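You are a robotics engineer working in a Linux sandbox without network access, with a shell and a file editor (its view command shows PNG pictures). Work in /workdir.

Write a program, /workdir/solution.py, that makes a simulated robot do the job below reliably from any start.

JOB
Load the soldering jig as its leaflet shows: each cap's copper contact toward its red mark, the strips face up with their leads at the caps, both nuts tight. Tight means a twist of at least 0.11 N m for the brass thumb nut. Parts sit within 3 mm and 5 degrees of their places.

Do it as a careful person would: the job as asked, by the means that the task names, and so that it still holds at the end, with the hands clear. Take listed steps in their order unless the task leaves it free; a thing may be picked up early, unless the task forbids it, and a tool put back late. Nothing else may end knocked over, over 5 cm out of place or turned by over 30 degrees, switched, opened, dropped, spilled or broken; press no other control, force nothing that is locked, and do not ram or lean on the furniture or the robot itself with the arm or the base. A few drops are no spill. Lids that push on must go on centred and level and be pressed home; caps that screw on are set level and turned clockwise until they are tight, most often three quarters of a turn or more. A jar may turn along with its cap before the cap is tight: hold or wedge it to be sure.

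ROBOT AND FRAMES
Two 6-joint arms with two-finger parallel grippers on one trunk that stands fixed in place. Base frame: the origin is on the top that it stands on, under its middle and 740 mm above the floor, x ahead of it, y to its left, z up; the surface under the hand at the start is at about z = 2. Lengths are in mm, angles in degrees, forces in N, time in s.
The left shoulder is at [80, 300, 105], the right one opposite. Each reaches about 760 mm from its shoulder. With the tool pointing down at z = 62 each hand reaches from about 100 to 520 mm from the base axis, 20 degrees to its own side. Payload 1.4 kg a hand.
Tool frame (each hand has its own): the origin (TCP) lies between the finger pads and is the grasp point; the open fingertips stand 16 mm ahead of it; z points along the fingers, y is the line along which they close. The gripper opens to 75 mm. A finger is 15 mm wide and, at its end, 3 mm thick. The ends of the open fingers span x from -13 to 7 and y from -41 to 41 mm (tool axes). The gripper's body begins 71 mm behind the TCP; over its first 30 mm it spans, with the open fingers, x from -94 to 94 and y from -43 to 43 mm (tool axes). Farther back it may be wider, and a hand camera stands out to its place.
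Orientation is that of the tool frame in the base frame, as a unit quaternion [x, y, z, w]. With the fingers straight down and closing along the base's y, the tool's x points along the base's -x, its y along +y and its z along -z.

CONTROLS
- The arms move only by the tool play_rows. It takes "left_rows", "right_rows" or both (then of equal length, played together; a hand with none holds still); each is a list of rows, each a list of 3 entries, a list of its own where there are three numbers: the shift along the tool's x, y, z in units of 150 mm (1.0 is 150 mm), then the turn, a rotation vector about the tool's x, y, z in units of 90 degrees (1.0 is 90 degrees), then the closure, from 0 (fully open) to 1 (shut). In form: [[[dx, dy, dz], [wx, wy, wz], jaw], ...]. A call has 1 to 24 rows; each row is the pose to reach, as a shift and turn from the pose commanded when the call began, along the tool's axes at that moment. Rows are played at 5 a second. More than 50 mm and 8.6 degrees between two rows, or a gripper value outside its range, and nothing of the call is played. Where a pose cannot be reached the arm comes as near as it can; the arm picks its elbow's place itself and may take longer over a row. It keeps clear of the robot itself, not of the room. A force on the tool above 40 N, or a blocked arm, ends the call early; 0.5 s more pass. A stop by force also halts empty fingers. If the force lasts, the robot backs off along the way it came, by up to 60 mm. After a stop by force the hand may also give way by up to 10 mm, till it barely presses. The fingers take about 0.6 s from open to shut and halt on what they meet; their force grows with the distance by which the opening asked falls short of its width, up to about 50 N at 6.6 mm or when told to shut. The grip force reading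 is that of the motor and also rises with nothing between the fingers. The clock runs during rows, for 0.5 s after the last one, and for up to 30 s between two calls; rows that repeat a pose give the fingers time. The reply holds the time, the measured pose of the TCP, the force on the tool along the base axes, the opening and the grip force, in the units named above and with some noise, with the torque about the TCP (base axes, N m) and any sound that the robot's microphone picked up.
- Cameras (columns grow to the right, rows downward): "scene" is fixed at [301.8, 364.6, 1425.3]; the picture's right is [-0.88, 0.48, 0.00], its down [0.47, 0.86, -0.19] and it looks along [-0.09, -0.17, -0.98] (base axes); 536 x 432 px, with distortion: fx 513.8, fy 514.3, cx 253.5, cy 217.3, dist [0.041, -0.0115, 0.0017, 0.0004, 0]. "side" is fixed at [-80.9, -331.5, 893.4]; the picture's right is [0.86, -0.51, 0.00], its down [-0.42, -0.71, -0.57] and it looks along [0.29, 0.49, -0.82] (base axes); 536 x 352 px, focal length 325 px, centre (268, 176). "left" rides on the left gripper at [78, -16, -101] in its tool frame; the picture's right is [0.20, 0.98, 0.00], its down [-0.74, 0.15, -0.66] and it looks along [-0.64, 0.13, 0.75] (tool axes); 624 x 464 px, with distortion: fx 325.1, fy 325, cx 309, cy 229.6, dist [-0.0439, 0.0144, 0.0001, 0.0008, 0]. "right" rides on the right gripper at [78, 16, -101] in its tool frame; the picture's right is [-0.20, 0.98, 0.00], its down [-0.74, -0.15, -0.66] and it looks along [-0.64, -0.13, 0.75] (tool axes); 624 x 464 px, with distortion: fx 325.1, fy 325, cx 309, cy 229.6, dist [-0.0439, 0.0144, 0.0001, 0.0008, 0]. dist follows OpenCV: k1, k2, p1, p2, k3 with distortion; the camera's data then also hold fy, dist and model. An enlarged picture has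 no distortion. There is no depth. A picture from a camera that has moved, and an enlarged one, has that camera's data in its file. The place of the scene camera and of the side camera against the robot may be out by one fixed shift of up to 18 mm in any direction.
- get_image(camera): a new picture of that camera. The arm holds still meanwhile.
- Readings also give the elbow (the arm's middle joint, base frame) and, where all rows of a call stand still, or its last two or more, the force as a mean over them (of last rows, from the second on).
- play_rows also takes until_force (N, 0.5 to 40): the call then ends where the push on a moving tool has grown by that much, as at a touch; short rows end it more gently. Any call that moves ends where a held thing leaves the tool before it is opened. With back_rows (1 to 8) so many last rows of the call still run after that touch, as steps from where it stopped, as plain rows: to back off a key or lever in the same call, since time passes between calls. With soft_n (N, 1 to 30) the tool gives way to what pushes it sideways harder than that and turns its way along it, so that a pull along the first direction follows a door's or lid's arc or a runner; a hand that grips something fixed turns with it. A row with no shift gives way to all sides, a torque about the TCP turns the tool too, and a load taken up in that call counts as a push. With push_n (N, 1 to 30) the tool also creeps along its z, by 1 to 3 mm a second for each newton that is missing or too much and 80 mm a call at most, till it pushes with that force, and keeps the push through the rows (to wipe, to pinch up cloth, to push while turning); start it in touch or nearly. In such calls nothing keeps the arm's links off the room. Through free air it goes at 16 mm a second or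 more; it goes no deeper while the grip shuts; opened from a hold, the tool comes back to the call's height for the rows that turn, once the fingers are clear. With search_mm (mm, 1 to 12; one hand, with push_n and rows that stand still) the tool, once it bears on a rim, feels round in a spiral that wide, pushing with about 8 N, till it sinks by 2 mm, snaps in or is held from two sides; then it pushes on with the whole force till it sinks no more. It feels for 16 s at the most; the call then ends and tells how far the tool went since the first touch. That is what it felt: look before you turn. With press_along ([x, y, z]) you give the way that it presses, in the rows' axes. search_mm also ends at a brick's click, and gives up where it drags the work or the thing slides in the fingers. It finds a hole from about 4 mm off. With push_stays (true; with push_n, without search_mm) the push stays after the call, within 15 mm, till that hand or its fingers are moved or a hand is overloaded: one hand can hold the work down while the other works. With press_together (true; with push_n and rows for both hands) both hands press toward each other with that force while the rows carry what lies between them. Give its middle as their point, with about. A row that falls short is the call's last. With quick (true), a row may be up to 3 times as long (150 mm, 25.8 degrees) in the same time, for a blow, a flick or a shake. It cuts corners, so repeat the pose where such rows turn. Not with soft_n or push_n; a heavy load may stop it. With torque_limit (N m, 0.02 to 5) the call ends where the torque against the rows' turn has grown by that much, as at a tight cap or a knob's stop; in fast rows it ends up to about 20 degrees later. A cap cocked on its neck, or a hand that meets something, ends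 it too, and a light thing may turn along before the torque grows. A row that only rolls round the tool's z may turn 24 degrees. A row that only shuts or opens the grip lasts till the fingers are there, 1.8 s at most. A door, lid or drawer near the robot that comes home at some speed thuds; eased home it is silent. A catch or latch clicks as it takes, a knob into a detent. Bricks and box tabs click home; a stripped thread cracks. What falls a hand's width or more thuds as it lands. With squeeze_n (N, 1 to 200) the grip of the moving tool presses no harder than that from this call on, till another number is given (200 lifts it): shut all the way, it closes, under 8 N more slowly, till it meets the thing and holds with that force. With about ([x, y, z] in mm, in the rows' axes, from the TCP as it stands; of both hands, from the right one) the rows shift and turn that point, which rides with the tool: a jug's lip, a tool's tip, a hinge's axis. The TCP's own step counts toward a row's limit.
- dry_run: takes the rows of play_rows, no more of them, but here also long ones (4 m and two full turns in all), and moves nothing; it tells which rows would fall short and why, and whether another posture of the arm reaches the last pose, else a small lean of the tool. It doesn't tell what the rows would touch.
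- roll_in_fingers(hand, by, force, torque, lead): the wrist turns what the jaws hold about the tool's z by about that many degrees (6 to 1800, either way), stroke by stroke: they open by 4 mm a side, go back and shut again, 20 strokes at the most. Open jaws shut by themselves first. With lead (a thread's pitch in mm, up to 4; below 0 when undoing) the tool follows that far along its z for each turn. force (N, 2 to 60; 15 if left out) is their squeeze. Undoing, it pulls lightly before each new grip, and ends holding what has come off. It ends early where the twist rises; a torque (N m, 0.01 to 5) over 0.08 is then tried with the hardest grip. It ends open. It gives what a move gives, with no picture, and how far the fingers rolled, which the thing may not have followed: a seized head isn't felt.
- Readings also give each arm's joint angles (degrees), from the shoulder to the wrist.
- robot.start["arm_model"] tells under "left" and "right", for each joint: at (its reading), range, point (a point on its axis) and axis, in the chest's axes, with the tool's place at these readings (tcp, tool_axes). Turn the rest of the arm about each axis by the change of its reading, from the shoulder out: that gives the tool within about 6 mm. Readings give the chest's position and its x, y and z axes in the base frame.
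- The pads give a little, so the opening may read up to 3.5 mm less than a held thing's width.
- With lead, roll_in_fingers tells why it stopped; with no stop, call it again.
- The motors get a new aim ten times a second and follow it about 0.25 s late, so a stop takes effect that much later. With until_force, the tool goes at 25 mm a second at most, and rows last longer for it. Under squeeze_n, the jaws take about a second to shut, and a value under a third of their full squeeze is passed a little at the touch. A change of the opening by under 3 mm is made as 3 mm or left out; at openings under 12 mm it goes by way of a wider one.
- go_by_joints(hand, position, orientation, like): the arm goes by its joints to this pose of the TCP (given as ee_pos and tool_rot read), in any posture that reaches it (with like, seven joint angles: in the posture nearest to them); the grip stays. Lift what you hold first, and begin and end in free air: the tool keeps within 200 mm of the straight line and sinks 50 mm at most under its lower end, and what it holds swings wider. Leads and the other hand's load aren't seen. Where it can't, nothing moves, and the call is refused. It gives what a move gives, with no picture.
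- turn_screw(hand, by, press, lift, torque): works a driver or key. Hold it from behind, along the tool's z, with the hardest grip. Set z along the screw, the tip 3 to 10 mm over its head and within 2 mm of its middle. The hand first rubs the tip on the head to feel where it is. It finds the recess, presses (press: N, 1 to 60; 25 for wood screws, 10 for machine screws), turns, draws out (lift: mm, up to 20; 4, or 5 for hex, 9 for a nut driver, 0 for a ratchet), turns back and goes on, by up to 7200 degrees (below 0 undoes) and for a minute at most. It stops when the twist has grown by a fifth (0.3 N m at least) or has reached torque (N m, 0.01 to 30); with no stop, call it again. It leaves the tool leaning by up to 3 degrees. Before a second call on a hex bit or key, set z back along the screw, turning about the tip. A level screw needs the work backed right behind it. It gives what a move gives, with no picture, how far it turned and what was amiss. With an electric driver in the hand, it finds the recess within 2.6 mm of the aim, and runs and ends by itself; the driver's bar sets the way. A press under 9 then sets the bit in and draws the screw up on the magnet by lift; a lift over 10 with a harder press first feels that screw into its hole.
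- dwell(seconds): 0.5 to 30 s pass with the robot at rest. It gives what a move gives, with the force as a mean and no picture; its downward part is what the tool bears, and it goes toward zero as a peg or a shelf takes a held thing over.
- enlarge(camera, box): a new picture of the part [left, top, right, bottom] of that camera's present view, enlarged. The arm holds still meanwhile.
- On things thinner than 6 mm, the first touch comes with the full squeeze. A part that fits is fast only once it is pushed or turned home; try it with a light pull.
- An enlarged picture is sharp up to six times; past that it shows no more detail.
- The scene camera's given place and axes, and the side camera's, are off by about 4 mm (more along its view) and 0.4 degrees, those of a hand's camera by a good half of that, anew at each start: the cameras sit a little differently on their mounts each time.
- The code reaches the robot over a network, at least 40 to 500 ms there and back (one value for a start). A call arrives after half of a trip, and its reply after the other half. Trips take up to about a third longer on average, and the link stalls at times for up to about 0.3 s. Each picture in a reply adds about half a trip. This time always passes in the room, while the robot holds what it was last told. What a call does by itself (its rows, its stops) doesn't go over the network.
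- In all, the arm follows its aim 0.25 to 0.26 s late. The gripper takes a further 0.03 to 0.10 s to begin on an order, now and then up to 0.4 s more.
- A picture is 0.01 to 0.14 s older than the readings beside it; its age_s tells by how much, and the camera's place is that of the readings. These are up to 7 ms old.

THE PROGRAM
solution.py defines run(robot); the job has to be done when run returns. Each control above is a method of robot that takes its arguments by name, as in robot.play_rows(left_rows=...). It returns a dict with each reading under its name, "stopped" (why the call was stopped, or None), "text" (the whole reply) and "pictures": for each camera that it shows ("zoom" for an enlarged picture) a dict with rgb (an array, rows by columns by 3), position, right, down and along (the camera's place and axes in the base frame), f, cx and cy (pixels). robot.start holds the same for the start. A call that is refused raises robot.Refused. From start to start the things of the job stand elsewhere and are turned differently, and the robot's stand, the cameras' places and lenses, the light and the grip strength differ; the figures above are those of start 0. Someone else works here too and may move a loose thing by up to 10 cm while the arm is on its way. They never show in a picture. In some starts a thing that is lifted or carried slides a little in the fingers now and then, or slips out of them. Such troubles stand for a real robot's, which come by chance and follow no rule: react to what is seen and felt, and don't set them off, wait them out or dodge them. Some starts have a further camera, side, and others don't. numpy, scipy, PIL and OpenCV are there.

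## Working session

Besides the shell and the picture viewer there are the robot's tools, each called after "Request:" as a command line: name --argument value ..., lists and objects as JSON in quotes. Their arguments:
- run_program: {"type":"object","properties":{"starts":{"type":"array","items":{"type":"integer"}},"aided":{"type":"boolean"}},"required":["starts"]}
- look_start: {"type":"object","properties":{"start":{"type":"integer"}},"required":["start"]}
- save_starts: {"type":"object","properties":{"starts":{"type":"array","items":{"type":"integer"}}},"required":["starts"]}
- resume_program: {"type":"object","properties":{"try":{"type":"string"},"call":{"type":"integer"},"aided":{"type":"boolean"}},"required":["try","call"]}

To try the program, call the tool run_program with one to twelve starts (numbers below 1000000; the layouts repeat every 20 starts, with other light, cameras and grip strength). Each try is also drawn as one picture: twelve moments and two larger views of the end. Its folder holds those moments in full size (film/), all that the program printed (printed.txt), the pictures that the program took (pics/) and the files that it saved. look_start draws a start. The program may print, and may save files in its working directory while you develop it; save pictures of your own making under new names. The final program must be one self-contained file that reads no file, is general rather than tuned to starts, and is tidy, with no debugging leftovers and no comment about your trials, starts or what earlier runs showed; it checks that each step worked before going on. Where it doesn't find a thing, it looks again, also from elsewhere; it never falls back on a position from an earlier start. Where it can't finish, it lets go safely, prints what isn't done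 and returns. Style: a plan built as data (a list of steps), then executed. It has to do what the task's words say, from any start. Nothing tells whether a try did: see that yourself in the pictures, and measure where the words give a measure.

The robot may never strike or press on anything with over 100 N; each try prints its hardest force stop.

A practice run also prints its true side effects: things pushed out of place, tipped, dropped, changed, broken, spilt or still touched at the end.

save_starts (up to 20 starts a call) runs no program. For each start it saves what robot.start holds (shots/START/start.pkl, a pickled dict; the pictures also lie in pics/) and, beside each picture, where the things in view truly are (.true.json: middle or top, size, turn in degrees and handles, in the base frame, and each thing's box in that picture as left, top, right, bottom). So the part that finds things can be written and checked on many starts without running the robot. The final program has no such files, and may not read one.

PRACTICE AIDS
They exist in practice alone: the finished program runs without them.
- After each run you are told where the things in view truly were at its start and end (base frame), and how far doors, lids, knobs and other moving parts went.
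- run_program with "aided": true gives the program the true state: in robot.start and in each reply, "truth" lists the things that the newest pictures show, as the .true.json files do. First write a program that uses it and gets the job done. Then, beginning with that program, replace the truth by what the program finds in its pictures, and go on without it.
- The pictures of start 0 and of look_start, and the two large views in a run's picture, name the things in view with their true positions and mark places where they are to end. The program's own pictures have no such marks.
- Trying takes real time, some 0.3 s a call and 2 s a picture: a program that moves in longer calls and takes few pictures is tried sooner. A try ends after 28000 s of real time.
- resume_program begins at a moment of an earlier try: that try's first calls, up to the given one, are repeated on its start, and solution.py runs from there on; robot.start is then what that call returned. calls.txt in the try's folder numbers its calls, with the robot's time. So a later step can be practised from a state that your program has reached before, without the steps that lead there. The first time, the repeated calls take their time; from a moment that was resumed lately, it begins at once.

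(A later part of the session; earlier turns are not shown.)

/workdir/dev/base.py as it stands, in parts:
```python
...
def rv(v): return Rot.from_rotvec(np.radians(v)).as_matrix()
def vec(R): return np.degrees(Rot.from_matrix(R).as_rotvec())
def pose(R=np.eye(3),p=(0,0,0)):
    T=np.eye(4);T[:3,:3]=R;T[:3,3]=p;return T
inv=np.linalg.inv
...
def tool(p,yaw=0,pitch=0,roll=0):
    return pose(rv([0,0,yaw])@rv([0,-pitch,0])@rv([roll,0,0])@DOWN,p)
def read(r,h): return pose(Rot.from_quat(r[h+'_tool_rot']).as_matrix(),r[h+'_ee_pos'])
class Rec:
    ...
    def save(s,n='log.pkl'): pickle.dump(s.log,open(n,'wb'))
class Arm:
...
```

```bash
cd /workdir && cat >> dev/base.py <<'E'
SIDE={'left':1,'right':-1}
LO=np.array([-148,-88,2,-88,-88,-118.]);HI=np.array([148,118,175,88,88,118.])
def canon(r,h):
    q=r[h+'_joint angles'];s=SIDE[h]
    return np.array([-s*q[0],q[1],q[3],q[4],s*(q[5]-90),-s*q[6]])
def frames(h,q):
    T=pose(rv([0,0,q[0]]),[60,300*SIDE[h],105]);F=[T]
    for w,p in (([0,q[1],0],[20,0,0]),([0,q[2]-90,0],[0,0,264]),([0,q[3],0],[245,0,60]),([0,0,q[4]],[74,0,0]),([q[5],0,0],[0,0,0])):
        T=T@pose(rv(w),p);F.append(T)
    F.append(T@pose(np.array([[0,0,1],[0,1,0],[-1,0,0.]]),[166.3,0,-44]))
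    return F
def fk(h,q): return frames(h,q)[-1]
def ik(h,T):
    x,z=T[:3,0],T[:3,2]; w=T[:3,3]-166.3*z-44*x-[60,300*SIDE[h],105]
    a=np.arctan2(w[1],w[0]); u=np.array([np.cos(a),np.sin(a),0]); n=np.array([-u[1],u[0],0])
    b=np.arcsin(np.clip(z@n,-1,1)); t=np.arctan2(z@u,z[2])%(2*np.pi)
    r=w@u-20-74*np.sin(t); hh=w[2]-74*np.cos(t); D=np.hypot(r,hh); l2=np.hypot(245,60)
    c=(D*D-264**2-l2**2)/(2*264*l2)
    if abs(c)>1: return None
    e=np.arccos(c); q2=np.arctan2(r,hh)-np.arctan2(l2*np.sin(e),264+l2*c); q4=e+np.arctan2(60,245)
    q=np.degrees([a,q2,q4,t-q2-q4,b,0]); X=fk(h,q)
    q[5]=np.degrees(np.arctan2(x@X[:3,1],x@X[:3,0]))
    return q
def margin(h,T):
    q=ik(h,T)
    return -99 if q is None else min((q-LO).min(),(HI-q).min(),q[2]-25)
E
cat > /tmp/k.py <<'E'
exec(open('dev/base.py').read())
log=pickle.load(open('runs/004_start11/log.pkl','rb'))
for n,k,r,t in log[:8]:
  for h in SIDE:
    q=canon(r,h);T=read(r,h);print(q,ik(h,T)-q,(inv(fk(h,q))@T)[:3,3])
for T in [tool([300,100,100],0),tool([300,0,80],-30),tool([300,0,60],-30),tool([300,0,80],-30)]: print(ik('left',T))
for n,k,r,t in log[4:12]: print(n,ik('left',read(r,'left')))
for n,k,r,t in log[12:60]: print(n,ik('left',read(r,'left')),canon(r,'left'))
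E
python3 /tmp/k.py
```

```text
[-0.3 24.8 72.9 81.8 -0.4 -0.6] [ 0.06  0.04  0.05 -0.05 -0.06  0.01] [-0.04  0.2   0.42]
[ 0.2 24.9 72.7 81.9  0.4  0.7] [-0.02 -0.09  0.16 -0.14  0.05 -0.06] [0.03 0.01 0.16]
[-0.3 24.8 72.9 81.7 -0.4 -0.6] [ 0.03  0.06  0.01  0.06 -0.05 -0.02] [0.28 0.01 0.34]
[ 0.2 24.9 72.7 81.9  0.4  0.7] [-0.   -0.06  0.09 -0.11  0.05 -0.04] [-0.07  0.11  0.06]
[-22.2   7.3  98.1  76.   -0.3  -1.9] [ 0.04 -0.02 -0.02 -0.04 -0.1   0.03] [-0.24 -0.09 -0.1 ]
[ 0.2 24.9 72.7 81.9  0.4  0.7] [-0.   -0.06  0.09 -0.11  0.05 -0.04] [-0.07  0.11  0.06]
[-22.3   7.2  98.3  75.1  -0.2  -2.2] [-0.1  -0.11  0.01 -0.06  0.1  -0.05] [-0.15 -0.18 -0.36]
[ 0.2 24.9 72.7 81.9  0.4  0.7] [-0.   -0.06  0.09 -0.11  0.05 -0.04] [-0.07  0.11  0.06]
[-35.1  16.6  91.   73.   -0.3 -33.3] [-0.02 -0.   -0.   -0.05  0.07  0.02] [-0.26 -0.03  0.03]
[ 0.2 24.9 72.7 81.9  0.4  0.7] [-0.   -0.06  0.09 -0.11  0.05 -0.04] [-0.07  0.11  0.06]
[-35.2  16.7  91.   72.9  -0.2 -34.9] [ 0.03 -0.02 -0.04 -0.   -0.04 -0.04] [-0.22 -0.09 -0.29]
[ 0.2 24.9 72.7 81.9  0.4  0.7] [-0.   -0.06  0.09 -0.11  0.05 -0.04] [-0.07  0.11  0.06]
[-49.   35.1  68.6  75.3  -0.2 -19.8] [-0.06  0.1  -0.12  0.07  0.02  0.07] [-0.05 -0.3   0.13]
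[ 0.2 24.9 72.7 81.9  0.4  0.7] [-0.   -0.06  0.09 -0.11  0.05 -0.04] [-0.07  0.11  0.06]
[-49.   35.3  68.4  75.7  -0.2 -19.6] [-0.02  0.14 -0.11  0.13 -0.05  0.12] [ 0.23 -0.15  0.36]
[ 0.2 24.9 72.7 81.9  0.4  0.7] [-0.   -0.06  0.09 -0.11  0.05 -0.04] [-0.07  0.11  0.06]
[-35.15  16.67  91.09  72.24   0.   -35.15]
[-49.18  35.48  68.21  76.31   0.   -19.18]
[-49.18  35.67  72.44  71.88   0.   -19.18]
[-49.18  35.48  68.21  76.31   0.   -19.18]
play_rows [-35.12  16.6   91.    72.95  -0.23 -33.28]
dwell [-35.17  16.68  90.96  72.9   -0.24 -34.94]
play_rows [-49.06  35.2   68.48  75.37  -0.18 -19.73]
dwell [-49.02  35.44  68.29  75.83  -0.25 -19.48]
play_rows [-48.98  35.47  72.1   72.97  -0.23 -19.43]
dwell [-48.99  35.58  72.28  72.26  -0.22 -19.45]
play_rows [-48.99  35.47  68.37  75.21  -0.18 -19.45]
dwell [-49.03  35.48  68.26  75.97  -0.22 -19.49]
play_rows [-49.03  35.52  68.22  75.97  -0.22 -19.48] [-49.   35.5  68.2  76.   -0.2 -19.4]
play_rows [-48.94  35.65  67.73  76.16  -0.25 -19.4 ] [-49.   35.6  67.8  76.1  -0.2 -19.4]
play_rows [-48.94  35.62  67.79  76.14  -0.25 -19.4 ] [-49.   35.6  67.8  76.1  -0.2 -19.4]
play_rows [-48.95  35.69  67.43  76.28  -0.28 -19.41] [-49.   35.6  67.5  76.2  -0.2 -19.4]
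play_rows [-48.94  35.74  67.35  76.37  -0.19 -19.4 ] [-48.9  35.7  67.5  76.2  -0.2 -19.4]
play_rows [-48.82  35.76  67.32  76.38  -0.19 -19.28] [-48.8  35.8  67.4  76.3  -0.2 -19.3]
play_rows [-48.81  35.78  67.29  76.39  -0.19 -19.27] [-48.8  35.8  67.4  76.3  -0.2 -19.3]
play_rows [-48.71  35.95  67.07  76.43  -0.19 -19.17] [-48.7  35.9  67.2  76.3  -0.2 -19.2]
play_rows [-48.74  36.05  66.96  76.45  -0.19 -19.19] [-48.7  36.   67.   76.4  -0.2 -19.2]
play_rows [-48.75  36.04  66.99  76.44  -0.19 -19.2 ] [-48.8  36.   67.   76.4  -0.2 -19.2]
play_rows [-48.77  36.05  67.05  76.45  -0.25 -19.23] [-48.8  36.   67.1  76.4  -0.2 -19.2]
play_rows [-48.86  35.88  67.57  76.26  -0.22 -19.2 ] [-48.8  36.   67.4  76.4  -0.2 -19.2]
play_rows [-48.93  35.86  67.9   76.36  -0.22 -19.27] [-49.   35.9  67.9  76.3  -0.2 -19.2]
play_rows [-48.97  35.9   67.85  76.44  -0.13 -19.31] [-49.   35.9  67.9  76.3  -0.2 -19.2]
play_rows [-49.02  35.87  67.91  76.41  -0.13 -19.22] [-49.   35.9  68.   76.3  -0.2 -19.2]
play_rows [-49.09  35.77  68.23  76.38  -0.26 -19.18] [-49.1  35.7  68.3  76.3  -0.2 -19.2]
play_rows [-49.09  35.7   68.46  76.28  -0.16 -19.29] [-49.1  35.7  68.4  76.3  -0.2 -19.2]
play_rows [-48.99  35.6   68.44  76.34  -0.26 -19.19] [-49.   35.6  68.5  76.3  -0.2 -19.2]
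play_rows [-48.9   35.19  68.97  76.13  -0.19 -19.25] [-48.9  35.3  68.8  76.3  -0.2 -19.2]
play_rows [-48.91  35.3   68.89  76.34  -0.23 -19.25] [-48.9  35.3  69.   76.3  -0.2 -19.2]
play_rows [-48.92  35.01  69.21  76.23  -0.16 -19.26] [-48.9  35.1  69.1  76.3  -0.2 -19.2]
play_rows [-48.84  34.88  69.54  76.11  -0.23 -19.19] [-48.9  34.9  69.4  76.2  -0.2 -19.2]
play_rows [-48.77  34.78  69.78  75.98  -0.23 -19.22] [-48.8  34.8  69.7  76.1  -0.2 -19.2]
play_rows [-48.73  34.72  69.76  75.96  -0.16 -19.18] [-48.7  34.8  69.7  76.   -0.2 -19.2]
play_rows [-48.79  34.71  69.78  75.96  -0.16 -19.25] [-48.8  34.8  69.7  76.   -0.2 -19.2]
play_rows [-48.79  34.71  69.78  75.96  -0.16 -19.25] [-48.8  34.8  69.7  76.   -0.2 -19.2]
play_rows [-48.76  34.93  69.3   76.15  -0.26 -19.22] [-48.8  34.8  69.5  76.   -0.2 -19.2]
play_rows [-48.86  34.88  69.3   76.11  -0.19 -19.2 ] [-48.9  34.8  69.4  76.1  -0.2 -19.2]
play_rows [-48.89  34.98  68.59  76.14  -0.22 -19.23] [-48.9  35.   68.7  76.1  -0.2 -19.2]
play_rows [-48.99  34.98  68.65  76.08  -0.22 -19.19] [-49.   35.   68.7  76.1  -0.2 -19.2]
play_rows [-49.1   34.97  68.68  76.07  -0.22 -19.19] [-49.1  35.   68.7  76.1  -0.2 -19.2]
play_rows [-49.18  35.2   68.44  76.07  -0.22 -19.28] [-49.2  35.2  68.4  76.1  -0.2 -19.2]
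play_rows [-49.13  35.22  68.37  76.13  -0.22 -19.23] [-49.1  35.2  68.4  76.1  -0.2 -19.2]
play_rows [-49.1   35.22  68.19  76.21  -0.16 -19.19] [-49.1  35.2  68.2  76.2  -0.2 -19.2]
play_rows [-49.1   35.22  68.17  76.23  -0.16 -19.19] [-49.1  35.2  68.2  76.2  -0.2 -19.2]
play_rows [-49.11  35.29  67.64  76.53  -0.19 -19.2 ] [-49.1  35.4  67.6  76.5  -0.2 -19.2]
play_rows [-49.02  35.34  67.57  76.62  -0.09 -19.22] [-49.   35.3  67.6  76.6  -0.2 -19.2]
play_rows [-49.09  35.33  67.23  76.89  -0.19 -19.18] [-49.1  35.4  67.2  76.9  -0.2 -19.2]
play_rows [-49.11  35.26  67.3   76.89  -0.19 -19.2 ] [-49.1  35.3  67.2  77.   -0.2 -19.2]
play_rows [-49.17  35.39  67.14  77.09  -0.16 -19.26] [-49.1  35.3  67.2  77.   -0.2 -19.2]
play_rows [-49.17  35.43  67.06  77.13  -0.16 -19.26] [-49.1  35.3  67.2  77.   -0.2 -19.2]
play_rows [-49.21  35.42  67.11  77.08  -0.16 -19.19] [-49.2  35.3  67.2  77.   -0.2 -19.2]
play_rows [-49.15  35.25  67.73  76.89  -0.19 -19.24] [-49.1  35.3  67.7  77.   -0.2 -19.2]
play_rows [-49.17  35.25  67.75  76.87  -0.19 -19.26] [-49.2  35.3  67.6  77.   -0.2 -19.2]
play_rows [-49.18  35.33  67.93  77.02  -0.19 -19.28] [-49.2  35.3  68.   76.9  -0.2 -19.2]
play_rows [-49.16  35.33  67.96  76.99  -0.19 -19.26] [-49.2  35.3  68.   76.9  -0.2 -19.2]
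play_rows [-49.12  35.36  68.23  76.79  -0.26 -19.21] [-49.2  35.3  68.3  76.7  -0.2 -19.2]
play_rows [-49.12  35.36  68.35  76.67  -0.26 -19.21] [-49.2  35.3  68.4  76.6  -0.2 -19.2]
```

```bash
cd /workdir && cat >> dev/base.py <<'E'
def play(s,Ts,**k):
    r=None
    for i in range(0,len(Ts),24):
        c=Ts[i:i+24]; rows=[]
        for T in c:
            D=inv(s.cmd)@T; rows.append([(D[:3,3]/150).tolist(),(vec(D[:3,:3])/90).tolist(),s.jaw])
        r=s.R.play_rows(**{s.h+'_rows':rows},**k); s.cmd=c[-1].copy()
        if r['stopped']: print('STOPPED',r['stopped']); break
    return r
def jpath(h,A,B):
    a,b=ik(h,A),ik(h,B)
    for n in range(1,200):
        Ts=[fk(h,a+(b-a)*i/n) for i in range(n+1)]
        if all(np.linalg.norm((inv(P)@Q)[:3,3])<40 and np.linalg.norm(vec((inv(P)@Q)[:3,:3]))<8 for P,Q in zip(Ts,Ts[1:])): return Ts[1:]
Arm.play=play
def travel(s,T,hold=3): return s.play(jpath(s.h,s.cmd,T)+[T]*hold)
Arm.travel=travel
def campose(p): return pose(np.c_[p['right'],p['down'],p['along']],p['position'])
E
cat > dev/e2.py <<'E'
def run(robot):
    R=Rec(robot); rng=np.random.default_rng(1)
    try:
      for h in SIDE:
        A=Arm(R,h); home=A.cmd.copy(); X=inv(read(robot.start,h))@campose(robot.start['pictures'][h]); print(X)
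        n=0
        while n<24:
            T=tool([rng.uniform(220,380),rng.uniform(-170,170),rng.uniform(75,150)],rng.uniform(-130,130),rng.uniform(-25,40),rng.uniform(-25,25))
            if margin(h,T)<3: continue
            C=T@X; hit=C[:3,3]-C[:3,2]*C[2,3]/C[2,2]
            if C[2,2]>-.55 or not(270<hit[0]<400 and abs(hit[1])<110): continue
            P=jpath(h,A.cmd,T)
            if min(p[2,3] for p in P)<65 or max((p@[-94,0,-71,1])[0] for p in P)>480: continue
            A.travel(T,5); R.get_image(camera=h); n+=1
            for box in ([0,0,312,232],[312,0,624,232],[156,116,468,348]): 
                if n%2==0: R.enlarge(camera=h,box=box)
        A.travel(home)
    finally: R.save()
E
cat dev/base.py dev/e2.py > solution.py
```

```text
(no output)
```

Request:
run_program --starts '[11]'

```text
start 11: the program ran to its end; ended at 265 s after 176 calls; force stops 0; side effects: none; picture: runs/005_start11/film.png
truly, at the start (base frame, mm): blue switch cap middle [256.0, 280.0, 8.0], turned 42.0 degrees; short led strip middle [309.0, -264.0, 27.0], turned 180.0 degrees; blue switch cap middle [257.0, 356.0, 8.0], turned 108.0 degrees; short led strip middle [309.0, -295.0, 27.0], turned 180.0 degrees; blue switch cap middle [333.0, 295.0, 8.0], turned 29.0 degrees; short led strip middle [309.0, -326.0, 27.0], turned 180.0 degrees; blue switch cap middle [327.0, 386.0, 8.0], turned 67.0 degrees; short led strip middle [309.0, -357.0, 27.0], turned 180.0 degrees; blue switch cap middle [563.0, 265.0, 8.0], turned -157.0 degrees; short led strip middle [309.0, -388.0, 27.0], turned 180.0 degrees; keeper plate middle [362.0, 194.0, 13.0], turned -4.0 degrees; pressure bar middle [363.0, -199.0, 9.0], turned 0.0 degrees; brass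 thumb nut middle [447.0, -288.0, 9.0], turned 63.0 degrees; brass thumb nut middle [498.0, -352.0, 9.0], turned 111.0 degrees; scrap tray middle [315.0, -570.0, 16.0], turned -87.0 degrees; jig leaflet middle [633.0, -72.0, 135.0], turned -90.0 degrees
truly, at the end (base frame, mm): blue switch cap middle [256.0, 280.0, 8.0], turned 42.0 degrees; short led strip middle [309.0, -264.0, 27.0], turned 180.0 degrees; blue switch cap middle [257.0, 356.0, 8.0], turned 108.0 degrees; short led strip middle [309.0, -295.0, 27.0], turned 180.0 degrees; blue switch cap middle [333.0, 295.0, 8.0], turned 29.0 degrees; short led strip middle [309.0, -326.0, 27.0], turned 180.0 degrees; blue switch cap middle [327.0, 386.0, 8.0], turned 67.0 degrees; short led strip middle [309.0, -357.0, 27.0], turned 180.0 degrees; blue switch cap middle [563.0, 265.0, 8.0], turned -157.0 degrees; short led strip middle [309.0, -388.0, 27.0], turned 180.0 degrees; keeper plate middle [362.0, 194.0, 13.0], turned -4.0 degrees; pressure bar middle [363.0, -199.0, 9.0], turned 0.0 degrees; brass thumb nut middle [447.0, -288.0, 9.0], turned 63.0 degrees; brass thumb nut middle [498.0, -352.0, 9.0], turned 111.0 degrees; scrap tray middle [315.0, -570.0, 16.0], turned -87.0 degrees; jig leaflet middle [633.0, -72.0, 135.0], turned -90.0 degrees
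[[   0.2    -0.74   -0.64   77.6 ]
 [   0.98    0.15    0.13  -17.03]
 [  -0.     -0.66    0.75 -100.29]
 [   0.      0.      0.      1.  ]]
[[  -0.2    -0.74   -0.64   78.33]
 [   0.98   -0.15   -0.13   16.37]
 [   0.     -0.66    0.75 -100.66]
 [   0.      0.      0.      1.  ]]
```

```bash
cd /workdir && cat > dev/mont.py <<'E'
import cv2,numpy as np
def mont(ims,cols,out='/tmp/a.png',w=None,labels=None,rgb=True):
    ims=[np.ascontiguousarray(i[:,:,::-1] if rgb else i) for i in ims]
    H,W=ims[0].shape[:2]
    if w: H,W=int(H*w/W),w
    o=[]
    for k,i in enumerate(ims):
        s=min(W/i.shape[1],H/i.shape[0]); i=cv2.resize(i,None,fx=s,fy=s,interpolation=cv2.INTER_AREA if s<1 else cv2.INTER_CUBIC)[:H,:W]
        c=np.zeros((H,W,3),np.uint8); c[:i.shape[0],:i.shape[1]]=i
        cv2.putText(c,str(labels[k] if labels else k),(4,16),0,.5,(0,255,255),1); o.append(c)
    while len(o)%cols: o.append(o[0]*0)
    cv2.imwrite(out,np.vstack([np.hstack(o[i:i+cols]) for i in range(0,len(o),cols)]))
E
cat > /tmp/k.py <<'E'
exec(open('dev/base.py').read());exec(open('dev/mont.py').read())
log=pickle.load(open('runs/005_start11/log.pkl','rb'))
ims=[(i,list(r['pictures'].values())[0]['rgb']) for i,(n,k,r,t) in enumerate(log) if n=='get_image']
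mont([i for _,i in ims[:16]],4,w=480,labels=[i for i,_ in ims[:16]])
ims=[(i,list(r['pictures'].values())[0]['rgb']) for i,(n,k,r,t) in enumerate(log) if n=='enlarge']
mont([i for _,i in ims[:12]],3,'/tmp/b.png',labels=[i for i,_ in ims[:12]])
for nn in ('get_image','enlarge','play_rows'): print(nn,np.mean([t for n,k,r,t in log if n==nn]))
E
python3 /tmp/k.py
```

```text
get_image 0.7240722477436066
enlarge 0.6182903084490035
play_rows 1.7071999524320876
```

View /tmp/a.png

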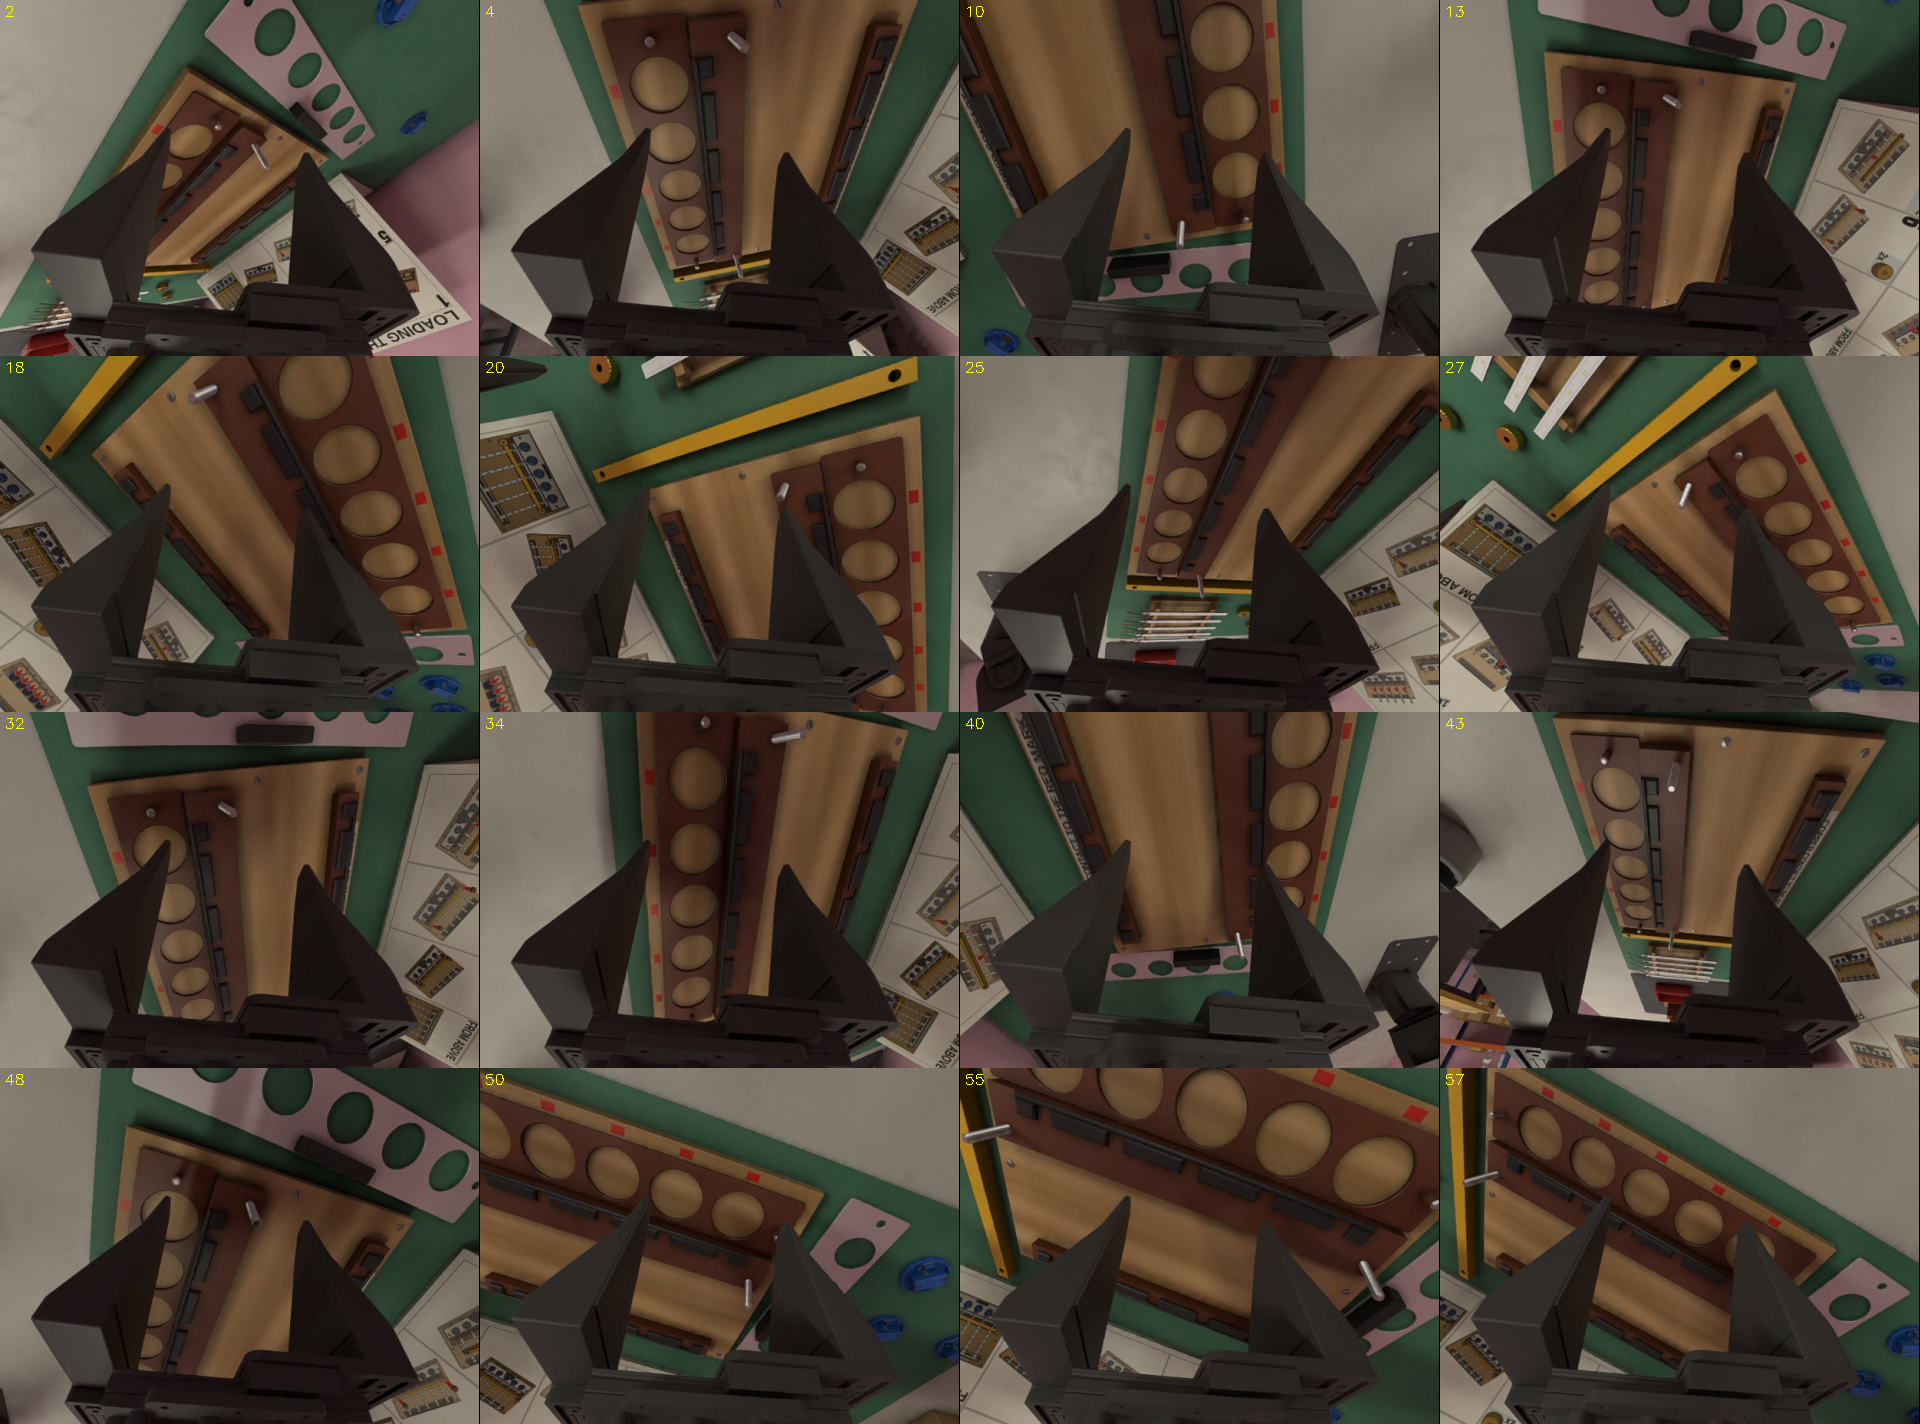

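View /tmp/b.png

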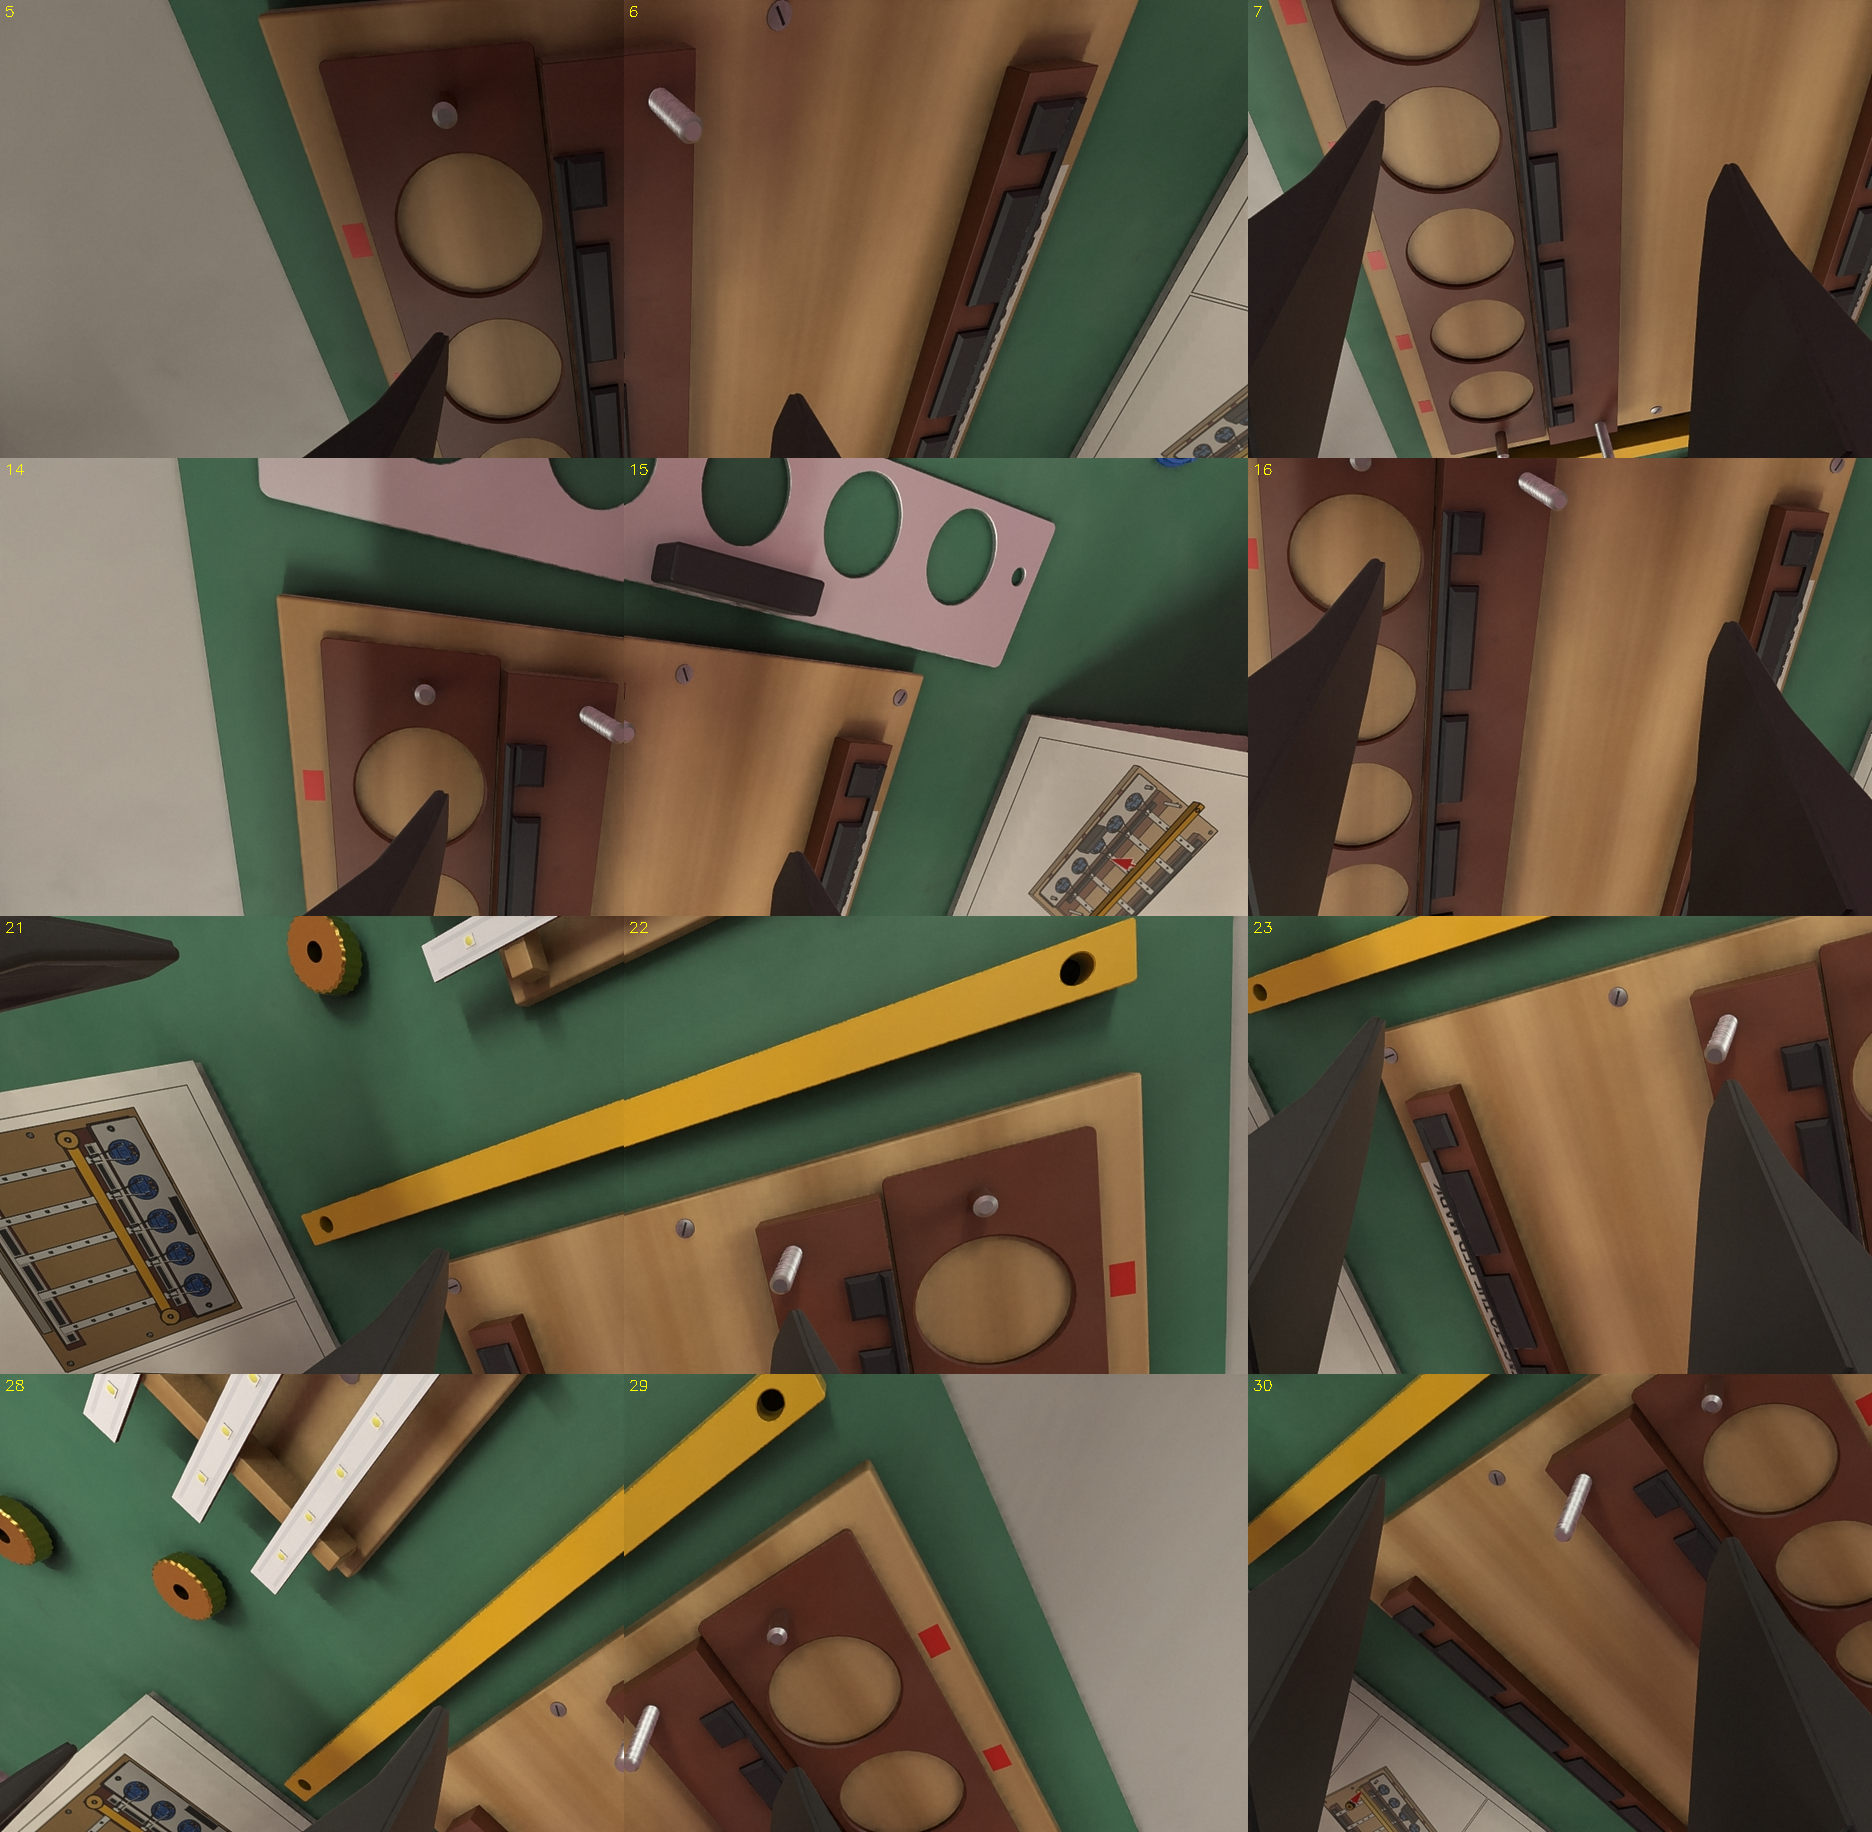

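```bash
cd /workdir && cat > dev/vis0.py <<'E'
import json
def project(p,X,C=None):
    C=campose(p) if C is None else C
    d=(np.asarray(X,float)-C[:3,3])@C[:3,:3]; z=np.maximum(d[...,2],1e-3); x=d[...,0]/z;y=d[...,1]/z
    if 'dist' in p:
        k1,k2,p1,p2,k3=p['dist']; r=np.minimum(x*x+y*y,2.5); g=1+r*(k1+r*(k2+r*k3))
        x,y=x*g+2*p1*x*y+p2*(r+2*x*x),y*g+p1*(r+2*y*y)+2*p2*x*y
    return np.stack([p['cx']+p['f']*x,p['cy']+p.get('fy',p['f'])*y],-1)
def loadpic(f):
    p=json.load(open(f+'.json'));p={k:(np.array(v) if isinstance(v,list) else v) for k,v in p.items()};p['rgb']=cv2.imread(f+'.png')[:,:,::-1].copy();return p
def ortho(p,x0,x1,y0,y1,z,s,C=None,grid=10,gain=1.5):
    X,Y=np.meshgrid(np.arange(x0,x1,1/s),np.arange(y1,y0,-1/s))
    uv=project(p,np.stack([X,Y,0*X+z],-1),C).astype(np.float32)
    im=cv2.remap(p['rgb'],uv[...,0],uv[...,1],cv2.INTER_CUBIC); im=np.clip(im*gain,0,255).astype(np.uint8)
    if grid:
        for x in range(int(np.ceil(x0/grid))*grid,int(x1),grid):
            cv2.putText(im,str(x),(int((x-x0)*s)-8,10),0,.35,(255,255,0))
            for y in range(int(np.ceil(y0/grid))*grid,int(y1),grid): cv2.circle(im,(int(round((x-x0)*s)),int(round((y1-y)*s))),1,(0,255,255),-1)
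        for y in range(int(np.ceil(y0/grid))*grid,int(y1),grid): cv2.putText(im,str(y),(0,int((y1-y)*s)+3),0,.35,(255,255,0))
    return im
E
cat > /tmp/k.py <<'E'
exec(open('dev/base.py').read());exec(open('dev/mont.py').read());exec(open('dev/vis0.py').read())
p=loadpic('runs/002_start11/pics/008_zoom')
cv2.imwrite('/tmp/a.png',ortho(p,190,450,-180,180,14,4)[:,:,::-1])
E
python3 /tmp/k.py
```

```text
(no output)
```

View /tmp/a.png

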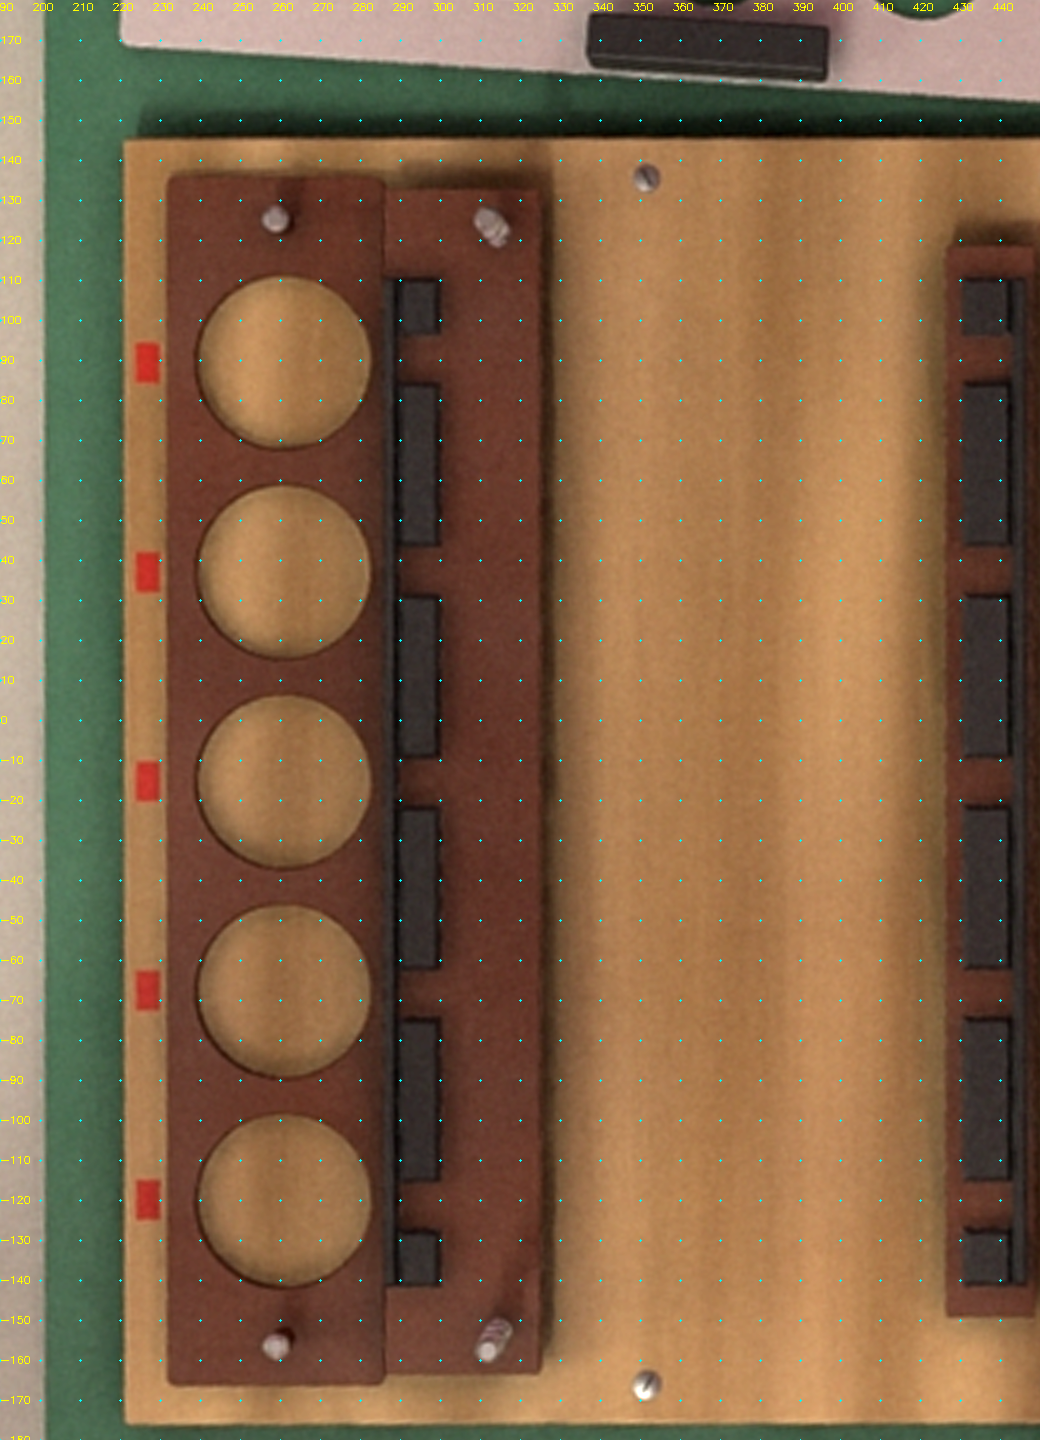

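```bash
cd /workdir && cat > /tmp/k.py <<'E'
exec(open('dev/base.py').read());exec(open('dev/mont.py').read());exec(open('dev/vis0.py').read())
log=pickle.load(open('runs/005_start11/log.pkl','rb'))
P=lambda i:list(log[i][2]['pictures'].values())[0]
im=P(22)['rgb']
for n,(u,v) in dict(wood=(40,400),wood2=(370,390),phen=(330,250),red=(498,362),green=(300,250-60),green2=(560,300),yel=(200,145),black=(245,380),steel=(362,290)).items(): print(n,np.median(im[v-2:v+3,u-2:u+3].reshape(-1,3),0))
p=loadpic('runs/002_start11/pics/008_zoom')
cv2.imwrite('/tmp/a.png',ortho(p,400,500,-180,180,14,3)[:,:,::-1])
ims=[(i,P(i)['rgb']) for i,(n,k,r,t) in enumerate(log) if n=='enlarge']
mont([i for _,i in ims[12:48:3]],3,'/tmp/b.png',labels=[i for i,_ in ims[12:48:3]])
E
python3 /tmp/k.py
```

```text
wood [144. 102.  61.]
wood2 [125.  88.  54.]
phen [88. 49. 36.]
red [155.  35.  29.]
green [58. 81. 61.]
green2 [63. 88. 67.]
yel [197. 146.  39.]
black [39. 33. 32.]
steel [110.  93.  90.]
```

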